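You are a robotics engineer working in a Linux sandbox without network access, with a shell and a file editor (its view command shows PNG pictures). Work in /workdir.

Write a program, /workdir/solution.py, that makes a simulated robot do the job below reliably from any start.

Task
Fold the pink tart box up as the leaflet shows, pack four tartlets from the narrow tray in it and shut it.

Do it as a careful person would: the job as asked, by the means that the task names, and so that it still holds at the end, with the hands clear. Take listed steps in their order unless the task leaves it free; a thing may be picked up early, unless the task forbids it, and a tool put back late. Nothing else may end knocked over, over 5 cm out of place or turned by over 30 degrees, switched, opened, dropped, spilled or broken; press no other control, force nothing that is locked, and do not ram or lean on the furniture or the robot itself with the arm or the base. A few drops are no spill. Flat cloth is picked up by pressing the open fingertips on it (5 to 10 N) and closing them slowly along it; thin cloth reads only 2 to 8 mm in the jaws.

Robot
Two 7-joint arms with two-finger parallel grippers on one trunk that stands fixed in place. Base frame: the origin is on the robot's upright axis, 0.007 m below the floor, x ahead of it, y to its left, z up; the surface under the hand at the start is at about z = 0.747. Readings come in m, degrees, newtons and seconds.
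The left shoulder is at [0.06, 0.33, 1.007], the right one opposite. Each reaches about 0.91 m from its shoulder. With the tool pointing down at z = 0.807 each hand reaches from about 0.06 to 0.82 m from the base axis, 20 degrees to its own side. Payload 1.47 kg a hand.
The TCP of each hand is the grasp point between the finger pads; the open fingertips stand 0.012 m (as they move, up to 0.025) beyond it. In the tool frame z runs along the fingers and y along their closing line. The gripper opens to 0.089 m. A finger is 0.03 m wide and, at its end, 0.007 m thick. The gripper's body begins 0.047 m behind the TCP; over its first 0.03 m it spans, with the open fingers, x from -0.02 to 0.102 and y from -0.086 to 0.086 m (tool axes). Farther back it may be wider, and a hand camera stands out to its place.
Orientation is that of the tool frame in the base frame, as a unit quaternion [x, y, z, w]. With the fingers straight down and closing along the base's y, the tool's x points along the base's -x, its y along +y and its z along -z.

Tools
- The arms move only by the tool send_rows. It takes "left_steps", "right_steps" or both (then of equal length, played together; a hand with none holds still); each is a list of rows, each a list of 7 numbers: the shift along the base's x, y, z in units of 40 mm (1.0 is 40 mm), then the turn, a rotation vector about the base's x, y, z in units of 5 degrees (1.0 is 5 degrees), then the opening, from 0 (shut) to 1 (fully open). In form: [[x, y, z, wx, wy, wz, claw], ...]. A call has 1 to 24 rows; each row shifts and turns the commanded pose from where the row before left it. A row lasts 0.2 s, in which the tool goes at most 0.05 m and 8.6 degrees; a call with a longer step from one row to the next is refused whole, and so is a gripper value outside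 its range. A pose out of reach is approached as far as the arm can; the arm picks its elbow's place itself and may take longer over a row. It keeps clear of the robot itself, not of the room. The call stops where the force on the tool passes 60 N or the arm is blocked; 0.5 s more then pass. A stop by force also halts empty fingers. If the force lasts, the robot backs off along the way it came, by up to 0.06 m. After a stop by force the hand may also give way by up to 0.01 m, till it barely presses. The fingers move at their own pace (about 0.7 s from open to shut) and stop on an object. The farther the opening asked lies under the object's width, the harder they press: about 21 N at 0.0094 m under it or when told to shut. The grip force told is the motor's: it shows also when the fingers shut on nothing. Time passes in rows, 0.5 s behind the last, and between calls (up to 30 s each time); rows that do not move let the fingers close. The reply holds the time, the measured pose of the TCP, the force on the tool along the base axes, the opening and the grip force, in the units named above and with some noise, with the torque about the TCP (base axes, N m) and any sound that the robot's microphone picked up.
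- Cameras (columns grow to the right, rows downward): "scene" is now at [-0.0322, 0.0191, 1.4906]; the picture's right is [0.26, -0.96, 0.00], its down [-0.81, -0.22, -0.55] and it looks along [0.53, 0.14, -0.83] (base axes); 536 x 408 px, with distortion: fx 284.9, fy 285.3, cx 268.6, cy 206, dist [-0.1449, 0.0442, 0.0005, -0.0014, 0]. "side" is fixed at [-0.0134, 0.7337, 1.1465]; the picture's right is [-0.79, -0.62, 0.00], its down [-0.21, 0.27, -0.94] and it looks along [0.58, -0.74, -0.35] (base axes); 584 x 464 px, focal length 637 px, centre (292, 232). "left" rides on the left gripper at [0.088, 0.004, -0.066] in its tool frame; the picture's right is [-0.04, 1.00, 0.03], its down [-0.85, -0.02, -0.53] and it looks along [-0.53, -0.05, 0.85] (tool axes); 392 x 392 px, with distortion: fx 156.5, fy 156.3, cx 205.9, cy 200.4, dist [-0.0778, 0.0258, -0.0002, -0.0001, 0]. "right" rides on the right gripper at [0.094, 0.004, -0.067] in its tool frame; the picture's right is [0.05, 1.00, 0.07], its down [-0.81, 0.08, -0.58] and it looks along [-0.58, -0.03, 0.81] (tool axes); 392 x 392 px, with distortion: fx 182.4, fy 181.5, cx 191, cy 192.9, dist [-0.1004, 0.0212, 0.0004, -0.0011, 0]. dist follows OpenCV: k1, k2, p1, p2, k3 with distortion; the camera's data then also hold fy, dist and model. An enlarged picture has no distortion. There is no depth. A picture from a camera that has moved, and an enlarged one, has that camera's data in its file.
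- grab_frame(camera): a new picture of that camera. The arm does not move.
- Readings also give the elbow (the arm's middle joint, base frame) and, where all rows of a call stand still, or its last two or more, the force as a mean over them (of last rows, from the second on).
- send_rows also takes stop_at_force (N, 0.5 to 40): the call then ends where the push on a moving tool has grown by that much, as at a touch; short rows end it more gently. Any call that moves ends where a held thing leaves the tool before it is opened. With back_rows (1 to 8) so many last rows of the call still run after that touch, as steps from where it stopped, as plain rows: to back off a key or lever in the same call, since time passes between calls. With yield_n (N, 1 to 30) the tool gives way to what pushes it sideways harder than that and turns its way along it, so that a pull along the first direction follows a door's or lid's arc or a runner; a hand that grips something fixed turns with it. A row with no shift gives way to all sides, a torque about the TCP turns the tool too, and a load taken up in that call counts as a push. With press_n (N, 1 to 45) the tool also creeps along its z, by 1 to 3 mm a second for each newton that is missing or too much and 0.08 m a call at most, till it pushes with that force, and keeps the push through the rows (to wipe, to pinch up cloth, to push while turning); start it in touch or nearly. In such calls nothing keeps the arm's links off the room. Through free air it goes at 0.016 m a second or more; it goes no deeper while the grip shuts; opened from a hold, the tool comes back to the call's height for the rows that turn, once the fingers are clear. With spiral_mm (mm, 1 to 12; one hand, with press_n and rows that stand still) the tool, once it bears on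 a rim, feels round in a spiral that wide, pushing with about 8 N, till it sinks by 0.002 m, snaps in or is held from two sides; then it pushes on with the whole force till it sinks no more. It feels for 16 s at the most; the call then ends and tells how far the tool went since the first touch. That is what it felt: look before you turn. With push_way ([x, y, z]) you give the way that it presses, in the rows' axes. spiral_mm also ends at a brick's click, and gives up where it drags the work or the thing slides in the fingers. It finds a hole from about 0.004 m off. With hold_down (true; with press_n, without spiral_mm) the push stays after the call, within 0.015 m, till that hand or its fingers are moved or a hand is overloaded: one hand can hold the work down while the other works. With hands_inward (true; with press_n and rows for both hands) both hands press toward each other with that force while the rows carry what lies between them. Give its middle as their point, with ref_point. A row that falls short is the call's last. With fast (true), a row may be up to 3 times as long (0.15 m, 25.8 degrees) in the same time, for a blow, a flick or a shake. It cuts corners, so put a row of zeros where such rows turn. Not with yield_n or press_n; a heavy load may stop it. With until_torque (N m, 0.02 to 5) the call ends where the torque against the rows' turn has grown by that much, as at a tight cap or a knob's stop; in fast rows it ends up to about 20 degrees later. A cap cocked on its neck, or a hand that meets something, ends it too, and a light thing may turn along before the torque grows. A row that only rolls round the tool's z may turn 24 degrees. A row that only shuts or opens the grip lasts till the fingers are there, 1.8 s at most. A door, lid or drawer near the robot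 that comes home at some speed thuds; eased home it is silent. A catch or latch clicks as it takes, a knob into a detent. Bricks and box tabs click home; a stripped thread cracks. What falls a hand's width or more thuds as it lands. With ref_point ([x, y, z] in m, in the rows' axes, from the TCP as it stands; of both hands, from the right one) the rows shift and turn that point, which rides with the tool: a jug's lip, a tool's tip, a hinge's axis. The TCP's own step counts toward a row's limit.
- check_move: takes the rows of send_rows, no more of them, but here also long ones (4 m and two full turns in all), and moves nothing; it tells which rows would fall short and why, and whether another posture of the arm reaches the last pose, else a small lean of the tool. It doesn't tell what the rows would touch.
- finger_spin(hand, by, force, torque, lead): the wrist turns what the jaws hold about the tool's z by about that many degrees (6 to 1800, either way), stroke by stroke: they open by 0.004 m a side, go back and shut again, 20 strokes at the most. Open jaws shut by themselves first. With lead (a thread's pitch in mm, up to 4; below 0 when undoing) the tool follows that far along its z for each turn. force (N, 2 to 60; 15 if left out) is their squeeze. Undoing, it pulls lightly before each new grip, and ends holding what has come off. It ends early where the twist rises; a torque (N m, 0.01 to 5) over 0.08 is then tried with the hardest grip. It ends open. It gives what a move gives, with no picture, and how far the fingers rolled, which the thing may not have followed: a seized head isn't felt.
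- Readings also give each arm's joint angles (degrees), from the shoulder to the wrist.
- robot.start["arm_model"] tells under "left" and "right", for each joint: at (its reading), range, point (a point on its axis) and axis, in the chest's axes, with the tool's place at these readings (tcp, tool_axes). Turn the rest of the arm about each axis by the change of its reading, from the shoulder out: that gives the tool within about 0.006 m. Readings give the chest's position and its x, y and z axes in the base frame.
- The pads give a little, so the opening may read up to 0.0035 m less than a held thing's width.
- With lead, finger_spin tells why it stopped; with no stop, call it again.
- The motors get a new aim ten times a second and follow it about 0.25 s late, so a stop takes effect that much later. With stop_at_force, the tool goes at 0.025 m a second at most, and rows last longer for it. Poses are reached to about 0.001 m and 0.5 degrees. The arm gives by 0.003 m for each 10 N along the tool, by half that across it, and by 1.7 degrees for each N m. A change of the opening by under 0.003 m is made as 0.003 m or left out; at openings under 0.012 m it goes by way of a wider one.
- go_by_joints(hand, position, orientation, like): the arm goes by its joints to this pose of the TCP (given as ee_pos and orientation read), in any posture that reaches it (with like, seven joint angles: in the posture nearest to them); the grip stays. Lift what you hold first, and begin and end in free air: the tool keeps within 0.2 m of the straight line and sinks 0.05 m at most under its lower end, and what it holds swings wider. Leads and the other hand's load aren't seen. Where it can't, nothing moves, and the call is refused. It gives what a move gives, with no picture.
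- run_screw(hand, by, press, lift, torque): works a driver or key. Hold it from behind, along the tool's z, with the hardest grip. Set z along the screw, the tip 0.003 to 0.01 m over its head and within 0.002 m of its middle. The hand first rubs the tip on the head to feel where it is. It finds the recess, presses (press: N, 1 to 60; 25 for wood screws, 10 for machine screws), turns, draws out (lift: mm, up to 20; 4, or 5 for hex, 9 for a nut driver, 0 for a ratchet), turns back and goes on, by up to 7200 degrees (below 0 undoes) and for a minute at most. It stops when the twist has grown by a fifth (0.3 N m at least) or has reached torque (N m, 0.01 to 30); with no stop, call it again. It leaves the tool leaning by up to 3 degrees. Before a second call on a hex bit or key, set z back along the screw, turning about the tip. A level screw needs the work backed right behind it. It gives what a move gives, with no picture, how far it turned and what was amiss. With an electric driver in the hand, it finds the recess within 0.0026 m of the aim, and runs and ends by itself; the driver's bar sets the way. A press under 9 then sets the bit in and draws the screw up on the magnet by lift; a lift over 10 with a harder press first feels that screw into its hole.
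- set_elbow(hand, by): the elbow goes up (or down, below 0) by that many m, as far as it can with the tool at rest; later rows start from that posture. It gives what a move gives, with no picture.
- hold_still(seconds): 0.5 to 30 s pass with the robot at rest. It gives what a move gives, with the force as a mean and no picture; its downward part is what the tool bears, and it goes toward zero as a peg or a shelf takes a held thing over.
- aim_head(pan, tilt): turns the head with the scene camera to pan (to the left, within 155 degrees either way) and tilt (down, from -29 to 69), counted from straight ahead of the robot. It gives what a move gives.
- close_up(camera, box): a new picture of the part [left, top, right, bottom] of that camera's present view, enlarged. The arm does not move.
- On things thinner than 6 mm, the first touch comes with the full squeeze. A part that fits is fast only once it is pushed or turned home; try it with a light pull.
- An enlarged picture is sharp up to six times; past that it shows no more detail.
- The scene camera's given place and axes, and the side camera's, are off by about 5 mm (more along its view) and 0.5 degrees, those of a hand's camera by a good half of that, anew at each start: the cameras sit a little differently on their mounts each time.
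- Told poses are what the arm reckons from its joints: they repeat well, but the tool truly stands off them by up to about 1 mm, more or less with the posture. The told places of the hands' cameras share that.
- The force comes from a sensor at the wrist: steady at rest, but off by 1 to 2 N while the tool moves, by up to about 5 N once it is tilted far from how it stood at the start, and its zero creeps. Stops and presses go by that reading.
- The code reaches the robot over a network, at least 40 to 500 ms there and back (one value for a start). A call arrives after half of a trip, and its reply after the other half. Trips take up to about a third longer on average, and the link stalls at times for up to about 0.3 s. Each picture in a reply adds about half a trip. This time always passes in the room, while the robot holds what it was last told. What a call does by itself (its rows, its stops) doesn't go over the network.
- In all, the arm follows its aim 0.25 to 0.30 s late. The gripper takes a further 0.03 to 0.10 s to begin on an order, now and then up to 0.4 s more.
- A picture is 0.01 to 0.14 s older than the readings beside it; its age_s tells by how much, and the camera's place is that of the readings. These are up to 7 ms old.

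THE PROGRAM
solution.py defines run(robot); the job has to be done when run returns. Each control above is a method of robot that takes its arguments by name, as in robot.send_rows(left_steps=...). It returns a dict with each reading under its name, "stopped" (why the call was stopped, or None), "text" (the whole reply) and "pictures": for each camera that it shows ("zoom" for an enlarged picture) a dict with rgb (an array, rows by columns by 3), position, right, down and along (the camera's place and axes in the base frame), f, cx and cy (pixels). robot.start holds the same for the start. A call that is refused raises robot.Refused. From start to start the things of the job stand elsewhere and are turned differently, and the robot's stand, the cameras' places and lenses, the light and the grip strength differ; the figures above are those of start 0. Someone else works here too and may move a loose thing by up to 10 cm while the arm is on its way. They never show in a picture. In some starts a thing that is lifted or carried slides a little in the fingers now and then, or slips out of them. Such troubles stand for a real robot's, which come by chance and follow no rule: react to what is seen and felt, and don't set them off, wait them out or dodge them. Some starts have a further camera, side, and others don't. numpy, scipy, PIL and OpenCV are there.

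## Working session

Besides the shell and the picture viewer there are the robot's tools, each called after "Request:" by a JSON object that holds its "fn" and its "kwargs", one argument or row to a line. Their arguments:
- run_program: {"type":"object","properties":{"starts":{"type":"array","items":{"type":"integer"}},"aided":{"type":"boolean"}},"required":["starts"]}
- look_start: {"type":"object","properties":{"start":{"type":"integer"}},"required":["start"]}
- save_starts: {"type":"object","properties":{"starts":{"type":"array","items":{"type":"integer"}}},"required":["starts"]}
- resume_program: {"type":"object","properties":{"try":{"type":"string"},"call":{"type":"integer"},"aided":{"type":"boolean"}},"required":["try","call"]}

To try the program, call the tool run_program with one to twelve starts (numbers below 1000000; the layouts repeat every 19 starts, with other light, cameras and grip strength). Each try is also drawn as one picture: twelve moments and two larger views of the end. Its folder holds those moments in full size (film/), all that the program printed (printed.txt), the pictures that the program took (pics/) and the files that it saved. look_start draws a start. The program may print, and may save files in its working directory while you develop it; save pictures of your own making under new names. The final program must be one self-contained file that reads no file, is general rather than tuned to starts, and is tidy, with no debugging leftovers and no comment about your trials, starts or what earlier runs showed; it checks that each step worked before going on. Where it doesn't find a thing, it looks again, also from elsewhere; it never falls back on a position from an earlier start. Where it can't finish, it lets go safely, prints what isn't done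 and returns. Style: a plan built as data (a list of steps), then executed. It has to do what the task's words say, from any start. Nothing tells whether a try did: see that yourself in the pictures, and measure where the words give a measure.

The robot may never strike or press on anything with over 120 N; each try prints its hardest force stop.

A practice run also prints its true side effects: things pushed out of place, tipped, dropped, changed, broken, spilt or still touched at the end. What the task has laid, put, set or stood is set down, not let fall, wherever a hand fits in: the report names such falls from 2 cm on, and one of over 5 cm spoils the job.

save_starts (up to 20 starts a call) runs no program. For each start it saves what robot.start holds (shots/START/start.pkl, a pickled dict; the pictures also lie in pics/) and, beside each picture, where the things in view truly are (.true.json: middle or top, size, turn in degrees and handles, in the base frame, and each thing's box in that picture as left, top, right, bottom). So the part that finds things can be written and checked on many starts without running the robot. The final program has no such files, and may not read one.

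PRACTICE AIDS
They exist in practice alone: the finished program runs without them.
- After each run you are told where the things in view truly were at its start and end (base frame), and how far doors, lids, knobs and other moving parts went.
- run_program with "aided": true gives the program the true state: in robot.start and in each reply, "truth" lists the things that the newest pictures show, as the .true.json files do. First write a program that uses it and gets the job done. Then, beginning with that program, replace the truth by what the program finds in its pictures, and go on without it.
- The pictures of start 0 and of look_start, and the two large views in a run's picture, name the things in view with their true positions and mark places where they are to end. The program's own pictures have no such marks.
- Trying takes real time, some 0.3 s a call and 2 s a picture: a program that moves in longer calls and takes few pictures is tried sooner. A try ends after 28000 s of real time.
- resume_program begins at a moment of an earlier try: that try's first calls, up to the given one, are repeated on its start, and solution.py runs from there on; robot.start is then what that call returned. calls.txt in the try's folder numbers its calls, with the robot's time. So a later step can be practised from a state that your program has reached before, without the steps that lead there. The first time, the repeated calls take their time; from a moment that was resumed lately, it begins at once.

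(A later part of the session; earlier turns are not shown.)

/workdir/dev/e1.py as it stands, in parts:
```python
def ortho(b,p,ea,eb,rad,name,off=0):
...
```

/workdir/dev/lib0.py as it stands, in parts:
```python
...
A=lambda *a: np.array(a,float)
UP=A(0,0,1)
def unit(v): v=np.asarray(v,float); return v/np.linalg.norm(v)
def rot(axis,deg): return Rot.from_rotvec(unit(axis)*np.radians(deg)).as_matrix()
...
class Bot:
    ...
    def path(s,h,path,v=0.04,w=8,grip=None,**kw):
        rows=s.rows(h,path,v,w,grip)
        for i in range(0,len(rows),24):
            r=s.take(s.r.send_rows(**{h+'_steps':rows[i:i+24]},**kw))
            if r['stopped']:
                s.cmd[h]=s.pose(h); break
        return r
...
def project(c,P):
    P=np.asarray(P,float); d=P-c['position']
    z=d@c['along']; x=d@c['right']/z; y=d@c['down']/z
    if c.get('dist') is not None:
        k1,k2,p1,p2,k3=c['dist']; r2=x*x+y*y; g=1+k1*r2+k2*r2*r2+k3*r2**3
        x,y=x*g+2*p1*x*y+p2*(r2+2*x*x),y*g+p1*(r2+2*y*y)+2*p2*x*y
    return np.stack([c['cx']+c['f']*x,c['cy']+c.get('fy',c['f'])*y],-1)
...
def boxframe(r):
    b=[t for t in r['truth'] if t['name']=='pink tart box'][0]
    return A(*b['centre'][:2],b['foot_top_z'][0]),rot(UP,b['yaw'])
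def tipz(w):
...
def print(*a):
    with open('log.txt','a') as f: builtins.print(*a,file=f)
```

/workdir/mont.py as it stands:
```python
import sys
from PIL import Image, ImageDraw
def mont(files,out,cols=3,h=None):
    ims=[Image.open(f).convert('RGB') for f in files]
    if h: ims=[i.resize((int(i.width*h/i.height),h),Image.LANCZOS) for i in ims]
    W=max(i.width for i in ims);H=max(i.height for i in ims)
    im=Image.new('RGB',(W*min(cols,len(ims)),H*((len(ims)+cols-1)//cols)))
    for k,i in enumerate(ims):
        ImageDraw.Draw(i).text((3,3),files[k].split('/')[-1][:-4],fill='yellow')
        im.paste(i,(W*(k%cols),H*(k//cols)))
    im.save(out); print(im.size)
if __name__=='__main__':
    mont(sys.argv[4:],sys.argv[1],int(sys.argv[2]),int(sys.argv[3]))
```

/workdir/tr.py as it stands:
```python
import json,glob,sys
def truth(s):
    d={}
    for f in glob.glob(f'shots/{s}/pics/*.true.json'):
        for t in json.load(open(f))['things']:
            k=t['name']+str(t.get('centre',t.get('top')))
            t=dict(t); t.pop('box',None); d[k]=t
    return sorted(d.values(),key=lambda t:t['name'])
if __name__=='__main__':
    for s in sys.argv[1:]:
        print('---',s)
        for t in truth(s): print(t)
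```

Request:
{"fn": "run_program", "kwargs": {
  "starts": [0],
  "aided": true
}}

```text
start 0: the program ran to its end; ended at 11 s after 12 calls; force stops 0; side effects: none; picture: runs/012_start0/film.png
truly, at the start (base frame, m): pink tart box middle [0.437, -0.048, 0.748], turned -161.0 degrees; tartlet middle [0.451, 0.305, 0.762], turned 161.0 degrees; pink tart box inside top [0.437, -0.049, 0.749], turned -161.0 degrees; tartlet middle [0.525, 0.272, 0.762], turned -20.0 degrees; tartlet middle [0.379, 0.278, 0.762], turned 145.0 degrees; tartlet middle [0.593, 0.288, 0.762], turned 19.0 degrees; pump barrel middle [0.347, 0.425, 0.771], turned -139.0 degrees; pink tart box left side middle [0.544, -0.011, 0.748], turned to -0.0 degrees (shut 90.0, open 0.0); pink tart box front wall middle [0.399, 0.062, 0.748], turned to -0.0 degrees (shut 90.0, open 0.0); seal ring middle [0.29, 0.365, 0.751], turned -45.0 degrees; pink tart box left front ear middle [0.506, 0.099, 0.748], turned to -0.0 degrees (shut 90.0, open 0.0); plunger spring middle [0.455, 0.381, 0.759], turned -77.0 degrees; pink tart box wall top middle [0.389, 0.09, 0.748], turned to -0.0 degrees (shut 90.0, open 0.0); narrow tray middle [0.492, 0.284, 0.751], turned -95.0 degrees; pink tart box inner wall middle [0.38, 0.118, 0.748], turned to -0.0 degrees (shut 90.0, open 0.0); pink tart box right side middle [0.33, -0.085, 0.748], turned to -0.0 degrees (shut 90.0, open 0.0)
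truly, at the end (base frame, m): pink tart box middle [0.437, -0.048, 0.748], turned -161.0 degrees; tartlet middle [0.451, 0.305, 0.762], turned 161.0 degrees; pink tart box inside top [0.437, -0.049, 0.749], turned -161.0 degrees; tartlet middle [0.525, 0.272, 0.762], turned -20.0 degrees; tartlet middle [0.379, 0.278, 0.762], turned 145.0 degrees; tartlet middle [0.593, 0.288, 0.762], turned 19.0 degrees; pink tart box right back ear middle [0.368, -0.194, 0.748], turned to 0.0 degrees (shut 90.0, open 0.0); pink tart box back wall middle [0.475, -0.158, 0.748], turned to -0.0 degrees (shut 90.0, open 0.0); pink tart box right lid wing middle [0.415, -0.303, 0.748], turned to 0.0 degrees (shut 90.0, open 0.0); pink tart box lid middle [0.512, -0.265, 0.748], turned to 0.0 degrees (shut 90.0, open 0.0); pink tart box right side middle [0.33, -0.085, 0.748], turned to -0.0 degrees (shut 90.0, open 0.0); pink tart box left back ear middle [0.581, -0.121, 0.748], turned to 0.0 degrees (shut 90.0, open 0.0); pink tart box left lid wing middle [0.612, -0.235, 0.748], turned to 0.0 degrees (shut 90.0, open 0.0); pink tart box lid flap middle [0.547, -0.368, 0.748], turned to 0.0 degrees (shut 90.0, open 0.0); pink tart box left side middle [0.544, -0.011, 0.748], turned to -0.0 degrees (shut 90.0, open 0.0); pink tart box right front ear middle [0.292, 0.025, 0.748], turned to -0.0 degrees (shut 90.0, open 0.0)
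truly, parts that move: pink tart box left side turns from 90 (shut) to 0 (open) degrees: -0 at the start, -0 to -0 on the way, -0 at the end; pink tart box front wall turns from 90 (shut) to 0 (open) degrees: -0 at the start, -0 to -0 on the way, -0 at the end; pink tart box left front ear turns from 90 (shut) to 0 (open) degrees: -0 at the start, -0 to -0 on the way, -0 at the end; pink tart box wall top turns from 90 (shut) to 0 (open) degrees: -0 at the start, -0 to -0 on the way, -0 at the end; pink tart box inner wall turns from 90 (shut) to 0 (open) degrees: -0 at the start, -0 to -0 on the way, -0 at the end; pink tart box right side turns from 90 (shut) to 0 (open) degrees: -0 at the start, -0 to -0 on the way, -0 at the end; pink tart box back wall turns from 90 (shut) to 0 (open) degrees: -0 at the start, -0 to -0 on the way, -0 at the end; pink tart box left back ear turns from 90 (shut) to 0 (open) degrees: 0 at the start, 0 to 0 on the way, 0 at the end
```

```bash
cd /workdir && R=$(ls -d runs/* | tail -1); grep -E "^[0-9{]|^t:|right_joint" $R/log.txt | cut -c1-900 | tail -7; python3 - <<E
import sys; sys.path.insert(0,'dev')
from lib0 import *
import pickle
Z=pickle.load(open('$R/z.pkl','rb'))
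O,B=A(0.437,-0.048,0.7486),rot(UP,-161)
k=3
ys=np.arange(-215*k,375*k)/k; xs=np.arange(-150*k,150*k)/k
P=O+(xs[:,None,None]*B[:,0]+ys[None,:,None]*B[:,1])/1000
im=None
for c in Z:
    uv=project(c,P).astype(np.float32)-.5
    a=cv2.remap(c['rgb'],uv[...,0],uv[...,1],cv2.INTER_CUBIC)
    ok=((uv>2)&(uv<389)).all(-1)
    if im is None: im=a
    im[ok]=a[ok]
np.save('dev/ortho.npy',im)
for v in range(-200,380,20):
    im[::6,(v+215)*k]=(0,0,255); cv2.putText(im,str(v),((v+215)*k,10),0,0.35,(255,255,0))
for v in range(-140,150,20):
    im[(v+150)*k,::6]=(0,0,255); cv2.putText(im,str(v),(0,(v+150)*k),0,0.35,(255,255,0))
Image.fromarray(im).save('v/a.png')
E
```

```text
0.342576265335083 ['stopped', 'text', '4.07 times; it has an f, cx and cy of its own', 'truth', 'pictures'] 4.07 times; it has an f, cx and cy of its own
t: 3.1
right_joint angles: [20.5, 18.1, 8.6, 74.5, 0.6, 105.2, -169.7]
3.045567750930786 t: 10.8
right_joint angles: [30.4, -19.5, -8.6, 139.2, -3.6, 60.2, 94.9]
{'stopped': None, 'text': 'right hand would fall short: row 2 (row 2: the arm is stretched; short by 0.056 m and 0.0 degrees; no clear posture reaches the last pose from here; it does with the tool turned by [10.0, -28.0, 0.0] degrees about the base axes)', 'right hand would fall short': 'row 2 (row 2: the arm is stretched; short by 0.056 m and 0.0 degrees; no clear posture reaches the last pose from here; it does with the tool turned by [10.0, -28.0, 0.0] degrees about the base axes)', 'pictures': {}}
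{'stopped': None, 'text': 'right hand would fall short: row 5 (row 5: the arm would meet the other arm; short by 0.031 m and 0.0 degrees; no clear posture reaches the last pose from here; it does with the tool turned by [13.0, -7.0, 0.0] degrees about the base axes)', 'right hand would fall short': 'row 5 (row 5: the arm would meet the other arm; short by 0.031 m and 0.0 degrees; no clear posture reaches the last pose from here; it does with the tool turned by [13.0, -7.0, 0.0] degrees about the base axes)', 'pictures': {}}
```

View /workdir/v/a.png

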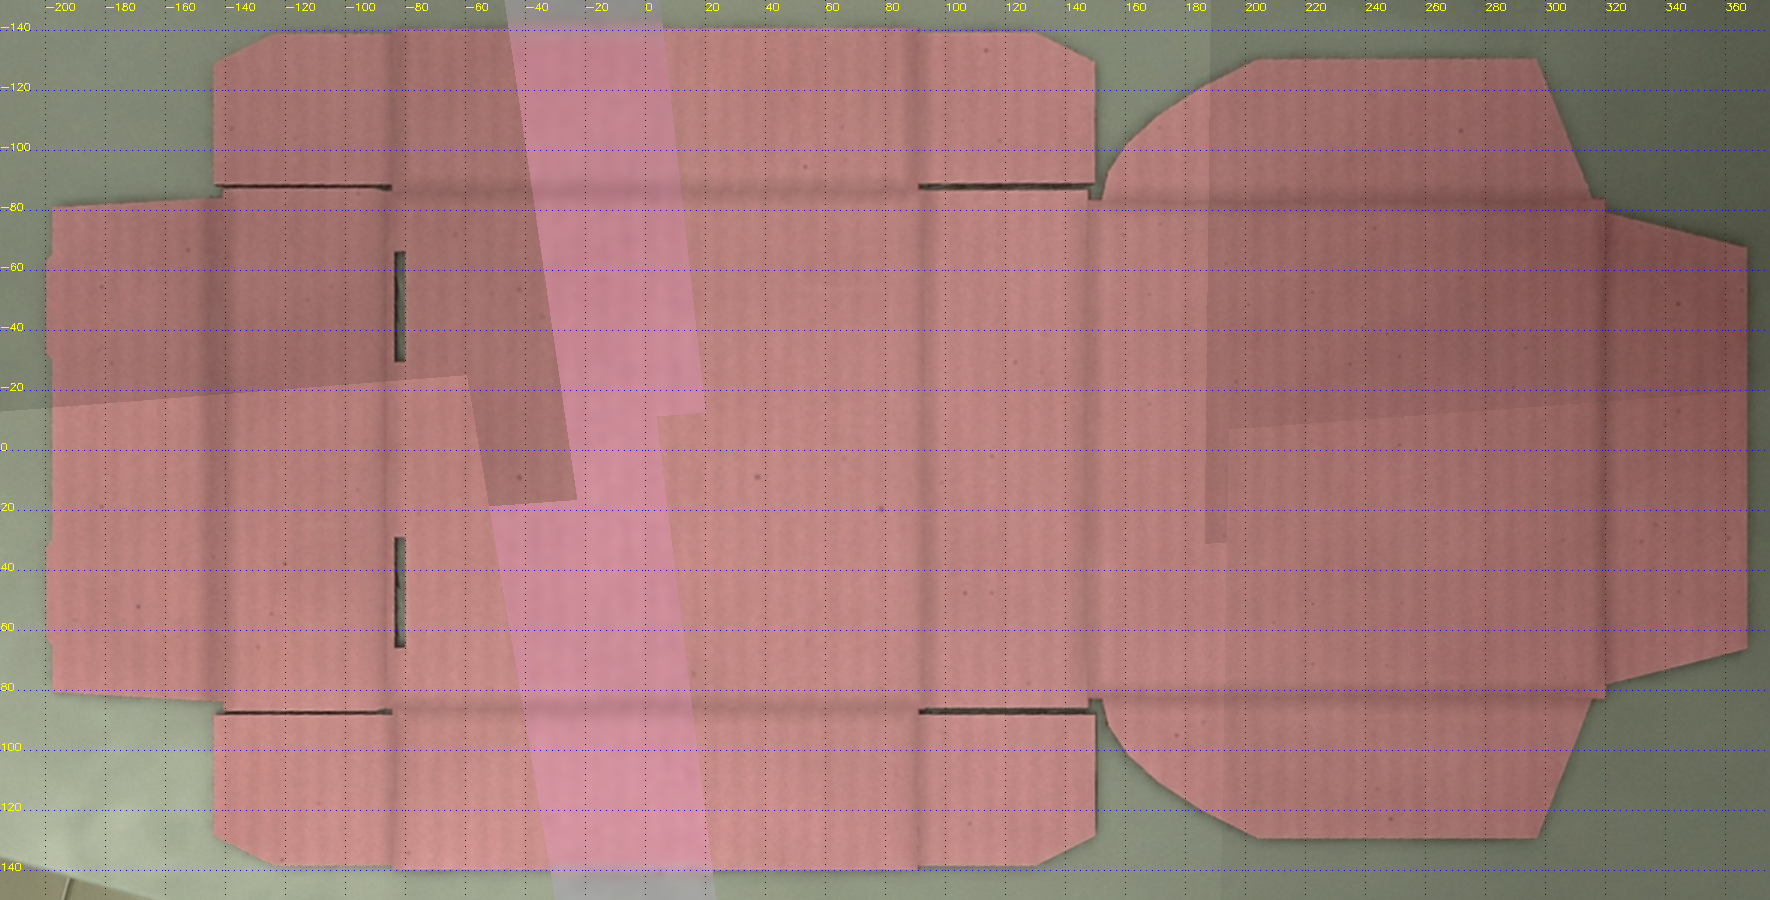

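```bash
cd /workdir
cat > dev/k1.py <<'E'
import sys; sys.path.insert(0,'dev')
from lib0 import *
from builtins import print
import pickle
S=pickle.load(open('shots/0/start.pkl','rb'))
class Arm:
    def __init__(s,m,chest):
        s.q0=np.radians(m['at']); s.P=np.array(m['point'])+chest; s.ax=np.array([unit(a) for a in m['axis']]); s.tcp=np.array(m['tcp'])+chest; s.R=np.array(m['tool_axes']).T
    def fk(s,q):
        R=np.eye(3); t=np.zeros(3); P=[];Ax=[]
        Rs=Rot.from_rotvec(s.ax*(q-s.q0)[:,None]).as_matrix()
        for i in range(7):
            P.append(R@s.P[i]+t); Ax.append(R@s.ax[i])
            R=R@Rs[i]; t=P[-1]-R@s.P[i]
        p=R@s.tcp+t; P=np.array(P);Ax=np.array(Ax)
        return p,R@s.R,np.vstack([np.cross(Ax,p-P).T,Ax.T]),P
    def track(s,q,p1,rv,n=100):
        p0,R0,_,_=s.fk(q)
        for k in range(1,n+1):
            pt=p0+(p1-p0)*k/n; Rt=Rot.from_rotvec(rv*k/n).as_matrix()@R0
            for _ in range(2):
                p,R,J,_=s.fk(q); q=q+np.linalg.pinv(J)@np.r_[pt-p,Rot.from_matrix(Rt@R.T).as_rotvec()]
        return q
a=Arm(S['arm_model']['right'],A(0,0,1.007))
print(np.degrees(a.track(a.q0,A(0.367,-0.3227,1.084),A(0,0,0))),'[17.7, -34.2, -11.5, 127.7, -6.4, 85.8, -171.3]')
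q=a.track(a.q0,A(0.45,-0.2,1.0),A(0,0,0)); q=a.track(q,A(0.45,-0.2,1.0),A(0,0,np.radians(-250))); print(np.degrees(q),'[-4.6, -13.6, 21.1, 124.7, 5.2, 67.8, 83.7]')
q=np.radians([-4.6, -13.6, 21.1, 124.7, 5.2, 67.8, 83.7]); R=Rot.from_quat([0.816, -0.577, 0.022, -0.029]).as_matrix()
print(np.degrees(a.track(q,A(0.3504, -0.1198, 0.7701),Rot.from_matrix(R@a.fk(q)[1].T).as_rotvec())),'[-1.0, 2.6, 36.1, 155.4, -8.6, 18.7, 113.6]')
print(a.fk(np.radians([-1.0, 2.6, 36.1, 155.4, -8.6, 18.7, 113.6]))[0])
print(a.fk(np.zeros(7))[3],a.fk(np.zeros(7))[:2])
for s in range(19):
    S=pickle.load(open(f'shots/{s}/start.pkl','rb'))
    print(s,S['left_ee_pos'],S['right_ee_pos'],S['left_orientation'][:2],S['left_joint angles'][6],S['right_joint angles'][6],S['head pan, tilt'],[(round(c['f']),c['rgb'].shape[1]) for c in S['pictures'].values()],S['arm_model']['left']['point'][0],S['chest position'][2])
E
python3 dev/k1.py
```

```text
[  15.8346  -33.9551  -10.2303  127.7467   -5.7295   85.7621 -172.1911] [17.7, -34.2, -11.5, 127.7, -6.4, 85.8, -171.3]
[ -5.3318 -13.3887  21.77   124.5134   5.3745  68.0314  83.9537] [-4.6, -13.6, 21.1, 124.7, 5.2, 67.8, 83.7]
[  0.6592   2.5518  34.492  155.3524  -8.4154  18.7566 113.4807] [-1.0, 2.6, 36.1, 155.4, -8.6, 18.7, 113.6]
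[ 0.3502 -0.1199  0.77  ]
[[ 0.06   -0.33    1.007 ]
 [ 0.06   -0.33    1.007 ]
 [ 0.06   -0.33    1.3   ]
 [ 0.1125 -0.3299  1.3   ]
 [ 0.035  -0.33    1.6425]
 [ 0.035  -0.33    1.6425]
 [-0.0411 -0.33    1.7395]] (array([-0.0412, -0.33  ,  1.8893]), array([[-1.    ,  0.    , -0.0001],
       [-0.    , -1.    , -0.    ],
       [-0.0001, -0.    ,  1.    ]]))
0 [0.363, 0.2873, 1.0877] [0.463, -0.0023, 1.0842] [0.0, 1.0] -135.5 -139.6 [15.3, 56.6] [(285, 536), (182, 392), (156, 392), (637, 584)] [0.06, 0.33, 0.0] 1.007
1 [0.4394, 0.1475, 1.0463] [0.4166, -0.1996, 1.0477] [0.0, 1.0] -152.2 -145.9 [2.0, 50.1] [(238, 536), (189, 392), (173, 392), (604, 584)] [0.06, 0.33, 0.0] 1.007
2 [0.46, 0.2701, 0.9939] [0.3799, -0.0954, 1.0727] [0.0, 1.0] -139.9 -141.4 [0.4, 51.3] [(302, 536), (162, 392), (174, 392), (554, 584)] [0.06, 0.33, 0.0] 1.0071
3 [0.4878, 0.1672, 0.9824] [0.4401, -0.143, 1.0637] [0.0, 1.0] -159.3 -147.2 [-11.4, 55.5] [(302, 536), (158, 392), (173, 392), (559, 584)] [0.06, 0.33, 0.0] 1.007
4 [0.4738, 0.3484, 1.0275] [0.451, -0.1037, 1.049] [-0.001, 1.0] 161.8 -149.9 [-4.6, 57.4] [(217, 536), (172, 392), (162, 392), (637, 584)] [0.06, 0.33, 0.0] 1.007
5 [0.4514, 0.2847, 1.0146] [0.4472, -0.1194, 1.0146] [0.0, 1.0] -139.9 -150.8 [7.5, 59.2] [(327, 536), (160, 392), (194, 392), (637, 584)] [0.06, 0.33, 0.0] 1.007
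6 [0.4391, 0.1456, 1.0599] [0.4212, -0.1921, 1.0465] [-0.001, 1.0] -150.4 -146.1 [-12.9, 60.5] [(296, 536), (152, 392), (221, 392), (545, 584)] [0.06, 0.33, 0.0] 1.007
7 [0.4327, 0.3359, 1.0376] [0.4628, -0.0101, 1.0498] [0.0, 1.0] -151.8 -140.7 [5.2, 51.6] [(270, 536), (166, 392), (181, 392), (579, 584)] [0.06, 0.33, 0.0] 1.0071
8 [0.4336, 0.1614, 1.0253] [0.4463, -0.1225, 1.0075] [0.0, 1.0] -150.5 -150.0 [-3.7, 53.8] [(291, 536), (173, 392), (182, 392), (582, 584)] [0.06, 0.33, 0.0] 1.0069
9 [0.4322, 0.1658, 1.0161] [0.4293, -0.1729, 1.007] [0.0, 1.0] -150.5 -146.3 [-11.4, 56.0] [(262, 536), (158, 392), (192, 392), (526, 584)] [0.06, 0.33, 0.0] 1.007
10 [0.4164, 0.3641, 1.0477] [0.4611, -0.0425, 1.0097] [0.0, 1.0] 160.2 -143.7 [6.4, 55.2] [(261, 536), (204, 392), (159, 392), (637, 584)] [0.06, 0.33, 0.0] 1.0071
11 [0.369, 0.2794, 1.0811] [0.4565, -0.0786, 1.0144] [-0.001, 1.0] -144.8 -147.8 [3.4, 52.3] [(274, 536), (184, 392), (164, 392), (573, 584)] [0.06, 0.33, 0.0] 1.0072
12 [0.4335, 0.1626, 1.0547] [0.4779, -0.1361, 1.0092] [0.0, 1.0] -150.4 -155.2 [-10.4, 54.6] [(248, 536), (184, 392), (171, 392), (566, 584)] [0.06, 0.33, 0.0] 1.007
13 [0.4687, 0.2569, 1.0237] [0.4434, -0.1329, 1.0551] [0.001, 1.0] -140.3 -148.4 [-10.7, 57.1] [(298, 536), (190, 392), (158, 392), (637, 584)] [0.06, 0.33, 0.0] 1.0069
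14 [0.5916, 0.2547, 0.9952] [0.3605, -0.1543, 1.0872] [0.0, 1.0] -142.4 -138.6 [-16.9, 53.7] [(291, 536), (154, 392), (229, 392), (637, 584)] [0.06, 0.33, 0.0] 1.0069
15 [0.4375, 0.1524, 1.0576] [0.6121, -0.2326, 0.9813] [0.0, 1.0] -150.4 -149.4 [-11.8, 58.1] [(298, 536), (224, 392), (162, 392), (594, 584)] [0.06, 0.33, 0.0] 1.0071
16 [0.4808, 0.4375, 0.9953] [0.5565, -0.1001, 0.9839] [-0.003, 1.0] 158.1 -146.8 [-0.7, 58.9] [(282, 536), (191, 392), (155, 392), (637, 584)] [0.06, 0.33, 0.0] 1.007
17 [0.4062, 0.222, 1.0304] [0.4515, -0.0994, 1.0005] [-0.001, 1.0] -130.0 -149.8 [-3.9, 54.6] [(257, 536), (234, 392), (201, 392), (637, 584)] [0.06, 0.33, 0.0] 1.0068
18 [0.3955, 0.2402, 1.044] [0.4497, -0.1096, 0.9758] [0.0, 1.0] -142.4 -150.7 [-7.8, 58.8] [(288, 536), (151, 392), (179, 392), (637, 584)] [0.06, 0.33, 0.0] 1.0068
```

```bash
cd /workdir && python3 - <<'E'
import sys; sys.path.insert(0,'dev')
from lib0 import *
from builtins import print
import pickle
from tr import truth
ims=[]
for s in range(19):
    S=pickle.load(open(f'shots/{s}/start.pkl','rb')); T=truth(s)
    b=[t for t in T if t['name']=='pink tart box'][0]
    for t in T:
        if 'leaflet' in t['name']: print(s,t,b['centre'])
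    c=S['pictures']['scene']
    xs=np.arange(1.05,0.1,-0.0035); ys=np.arange(0.45,-0.95,-0.0035)
    P=np.stack([*np.meshgrid(xs,ys,indexing='ij'),np.full((len(xs),len(ys)),b['foot_top_z'][0])],-1)
    uv=project(c,P).astype(np.float32)
    im=cv2.remap(c['rgb'],uv[...,0],uv[...,1],cv2.INTER_LINEAR)
    for x in np.arange(0.2,1.01,0.2): im[int((1.05-x)/.0035),::4]=(0,0,255); cv2.putText(im,'%.1f'%x,(0,int((1.05-x)/.0035)),0,0.3,(255,255,0))
    for y in np.arange(-0.8,0.41,0.2): im[::4,int((0.45-y)/.0035)]=(0,0,255); cv2.putText(im,'%.1f'%y,(int((0.45-y)/.0035),268),0,0.3,(255,255,0))
    cv2.putText(im,str(s),(370,15),0,0.5,(255,0,0)); ims.append(im)
ims.append(ims[0]*0)
Image.fromarray(np.vstack([np.hstack(ims[i:i+4]) for i in range(0,20,4)])).save('v/a.png')
E
```

```text
15 {'name': 'tart box leaflet', 'centre': [0.818, -0.092, 0.872], 'size': [0.42, 0.193, 0.265], 'yaw': -96.0, 'tilt': 0, 'foot_top_z': [0.739, 1.005]} [0.413, -0.188, 0.74]
16 {'name': 'tart box leaflet', 'centre': [0.769, 0.015, 0.879], 'size': [0.42, 0.193, 0.265], 'yaw': -93.0, 'tilt': 0, 'foot_top_z': [0.746, 1.012]} [0.408, -0.065, 0.747]
```

View /workdir/v/a.png

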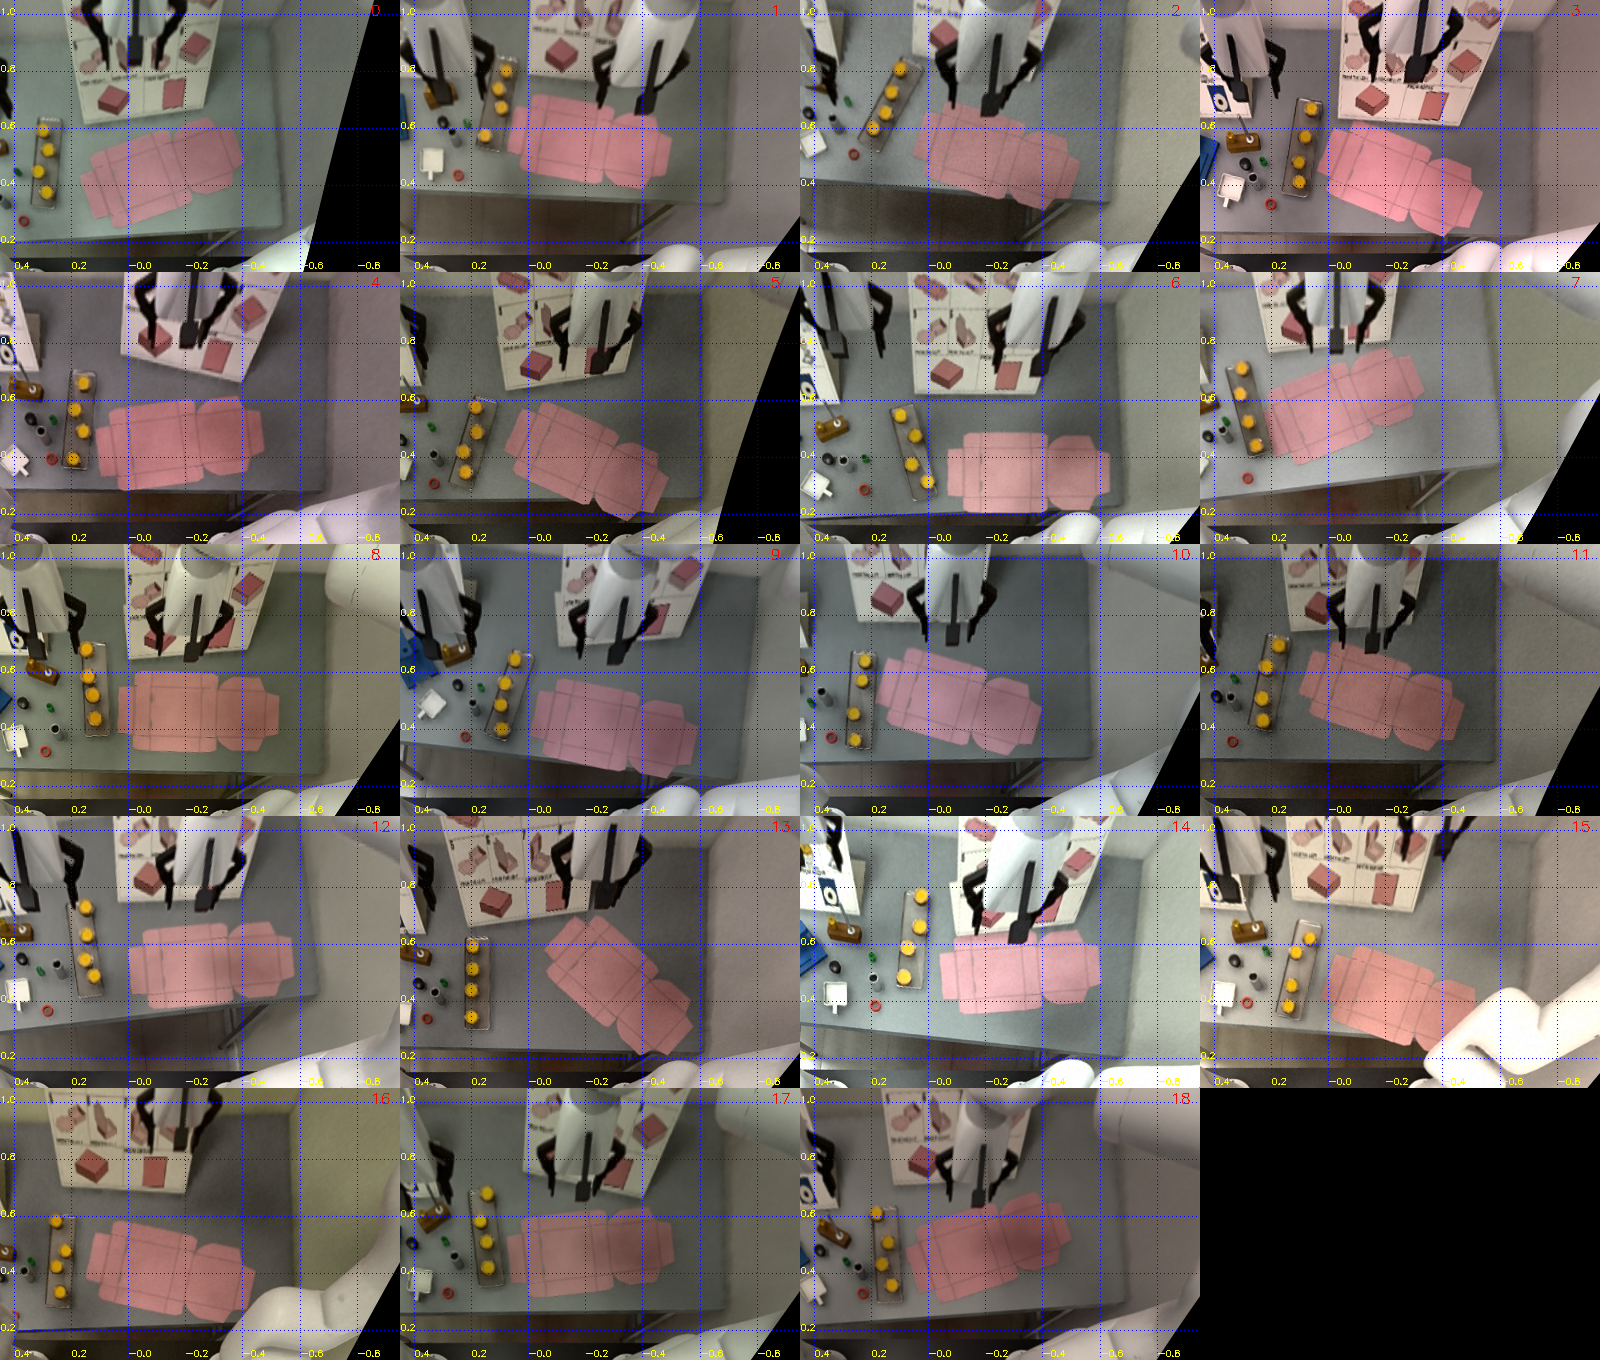

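```bash
cd /workdir && ls && cat dev/lib0.py && cat dev/k1.py && cat last.sh && ls dev runs
```

```text
dev
last.sh
mont.py
pics
runs
shots
solution.py
start0
tr.py
v
import numpy as np, cv2, time
from scipy.spatial.transform import Rotation as Rot
from PIL import Image
np.set_printoptions(precision=4,suppress=True,linewidth=200)
A=lambda *a: np.array(a,float)
UP=A(0,0,1)
def unit(v): v=np.asarray(v,float); return v/np.linalg.norm(v)
def rot(axis,deg): return Rot.from_rotvec(unit(axis)*np.radians(deg)).as_matrix()
def frame(z,x):
    z=unit(z); x=unit(x-z*np.dot(x,z)); return np.column_stack([x,np.cross(z,x),z])
class Bot:
    def __init__(s,robot):
        s.r=robot; s.last=robot.start
        s.grip={h:min(1,robot.start[h+'_gripper_width']/0.0887) for h in('left','right')}
        for h in s.grip:
            if s.grip[h]<0.04: s.grip[h]=0
        s.cmd={h:s.pose(h) for h in('left','right')}
    def pose(s,h): return np.array(s.last[h+'_ee_pos']),Rot.from_quat(s.last[h+'_orientation']).as_matrix()
    def f(s,h): return np.array(s.last[h+'_ft_force'])
    def take(s,r):
        s.last=r
        if r.get('stopped'): print('STOP',r['stopped'])
        for k in r:
            if 'sound' in k or 'hear' in k: print('SOUND',r[k])
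        return r
    def rows(s,h,path,v=0.04,w=8,grip=None,base=None):
        p,R=base or s.cmd[h]; rows=[]
        if grip is not None: s.grip[h]=grip
        for q,Q in path:
            if Q is None: Q=R
            d=q-p; rv=Rot.from_matrix(Q@R.T).as_rotvec(degrees=True)
            n=int(max(1,np.ceil(np.linalg.norm(d)/v-1e-6),np.ceil(np.linalg.norm(rv)/w-1e-6)))
            rows+=[[*map(float,d/n/0.04),*map(float,rv/n/5),float(s.grip[h])]]*n
            p,R=q,Q
        s.cmd[h]=(p,R)
        return rows
    def path(s,h,path,v=0.04,w=8,grip=None,**kw):
        rows=s.rows(h,path,v,w,grip)
        for i in range(0,len(rows),24):
            r=s.take(s.r.send_rows(**{h+'_steps':rows[i:i+24]},**kw))
            if r['stopped']:
                s.cmd[h]=s.pose(h); break
        return r
    def go(s,h,p,R=None,**kw): return s.path(h,[(np.array(p,float),R)],**kw)
    def sync(s,h): s.cmd[h]=s.pose(h)
    def zoom(s,cam,p,rad,name=None):
        if cam not in s.__dict__.setdefault('cams',{}) :
            s.cams[cam]=s.r.start.get('pictures',{}).get(cam) or s.r.grab_frame(camera=cam)['pictures'][cam]
        c=s.cams[cam]; u,v=project(c,p); d=np.linalg.norm(p-c['position']); k=rad/d*c['f']; H,W=c['rgb'].shape[:2]
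        r=s.r.close_up(camera=cam,box=[int(max(0,u-k*W/H)),int(max(0,v-k)),int(min(W,u+k*W/H)),int(min(H,v+k))])
        s.seen=r
        if name: Image.fromarray(r['pictures']['zoom']['rgb']).save(name+'.png')
        return r
def project(c,P):
    P=np.asarray(P,float); d=P-c['position']
    z=d@c['along']; x=d@c['right']/z; y=d@c['down']/z
    if c.get('dist') is not None:
        k1,k2,p1,p2,k3=c['dist']; r2=x*x+y*y; g=1+k1*r2+k2*r2*r2+k3*r2**3
        x,y=x*g+2*p1*x*y+p2*(r2+2*x*x),y*g+p1*(r2+2*y*y)+2*p2*x*y
    return np.stack([c['cx']+c['f']*x,c['cy']+c.get('fy',c['f'])*y],-1)
def angles(r):
    o={t['name'][14:]:t['now'] for t in r.get('truth',[]) if 'now' in t}
    b=[t for t in r.get('truth',[]) if t['name']=='pink tart box']
    return o,[(t['centre'],t['yaw'],t['tilt']) for t in b]
def boxframe(r):
    b=[t for t in r['truth'] if t['name']=='pink tart box'][0]
    return A(*b['centre'][:2],b['foot_top_z'][0]),rot(UP,b['yaw'])
def tipz(w):
    return np.interp(w,[0,0.02,0.049,0.07,0.0887],[0.0248,0.0252,0.0232,0.019,0.012])
def spin(b,h,deg):
    p,R=b.cmd[h]; n=int(np.ceil(abs(deg)/90))
    b.path(h,[(p,rot(UP,deg*(i+1)/n)@R) for i in range(n)],w=8.5)
def show(b,tag,p,rad=0.12,cam='side',h='right'):
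    r=b.zoom(cam,p,rad,tag); print(tag,*angles(r),'F',b.f(h))
import builtins
def print(*a):
    with open('log.txt','a') as f: builtins.print(*a,file=f)
import sys; sys.path.insert(0,'dev')
from lib0 import *
from builtins import print
import pickle
S=pickle.load(open('shots/0/start.pkl','rb'))
class Arm:
    def __init__(s,m,chest):
        s.q0=np.radians(m['at']); s.P=np.array(m['point'])+chest; s.ax=np.array([unit(a) for a in m['axis']]); s.tcp=np.array(m['tcp'])+chest; s.R=np.array(m['tool_axes']).T
    def fk(s,q):
        R=np.eye(3); t=np.zeros(3); P=[];Ax=[]
        Rs=Rot.from_rotvec(s.ax*(q-s.q0)[:,None]).as_matrix()
        for i in range(7):
            P.append(R@s.P[i]+t); Ax.append(R@s.ax[i])
            R=R@Rs[i]; t=P[-1]-R@s.P[i]
        p=R@s.tcp+t; P=np.array(P);Ax=np.array(Ax)
        return p,R@s.R,np.vstack([np.cross(Ax,p-P).T,Ax.T]),P
    def track(s,q,p1,rv,n=100):
        p0,R0,_,_=s.fk(q)
        for k in range(1,n+1):
            pt=p0+(p1-p0)*k/n; Rt=Rot.from_rotvec(rv*k/n).as_matrix()@R0
            for _ in range(2):
                p,R,J,_=s.fk(q); q=q+np.linalg.pinv(J)@np.r_[pt-p,Rot.from_matrix(Rt@R.T).as_rotvec()]
        return q
a=Arm(S['arm_model']['right'],A(0,0,1.007))
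print(np.degrees(a.track(a.q0,A(0.367,-0.3227,1.084),A(0,0,0))),'[17.7, -34.2, -11.5, 127.7, -6.4, 85.8, -171.3]')
q=a.track(a.q0,A(0.45,-0.2,1.0),A(0,0,0)); q=a.track(q,A(0.45,-0.2,1.0),A(0,0,np.radians(-250))); print(np.degrees(q),'[-4.6, -13.6, 21.1, 124.7, 5.2, 67.8, 83.7]')
q=np.radians([-4.6, -13.6, 21.1, 124.7, 5.2, 67.8, 83.7]); R=Rot.from_quat([0.816, -0.577, 0.022, -0.029]).as_matrix()
print(np.degrees(a.track(q,A(0.3504, -0.1198, 0.7701),Rot.from_matrix(R@a.fk(q)[1].T).as_rotvec())),'[-1.0, 2.6, 36.1, 155.4, -8.6, 18.7, 113.6]')
print(a.fk(np.radians([-1.0, 2.6, 36.1, 155.4, -8.6, 18.7, 113.6]))[0])
print(a.fk(np.zeros(7))[3],a.fk(np.zeros(7))[:2])
for s in range(19):
    S=pickle.load(open(f'shots/{s}/start.pkl','rb'))
    print(s,S['left_ee_pos'],S['right_ee_pos'],S['left_orientation'][:2],S['left_joint angles'][6],S['right_joint angles'][6],S['head pan, tilt'],[(round(c['f']),c['rgb'].shape[1]) for c in S['pictures'].values()],S['arm_model']['left']['point'][0],S['chest position'][2])
R=$(ls -d runs/* | tail -1); echo $R; cut -c1-${W:-200} $R/log.txt | tail -${N:-70}; ls $R/a*.png >/dev/null 2>&1 && python3 mont.py v/a.png ${C:-4} ${H:-260} $R/a*.png
dev:
e1.py
e2.py
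e3.py
e4.py
k1.py
lib0.py
ortho.npy

runs:
002_start0
003_start0
004_start0
005_start0
006_start0
007_start0
008_start0
009_start0
010_start0
011_start0
012_start0
```

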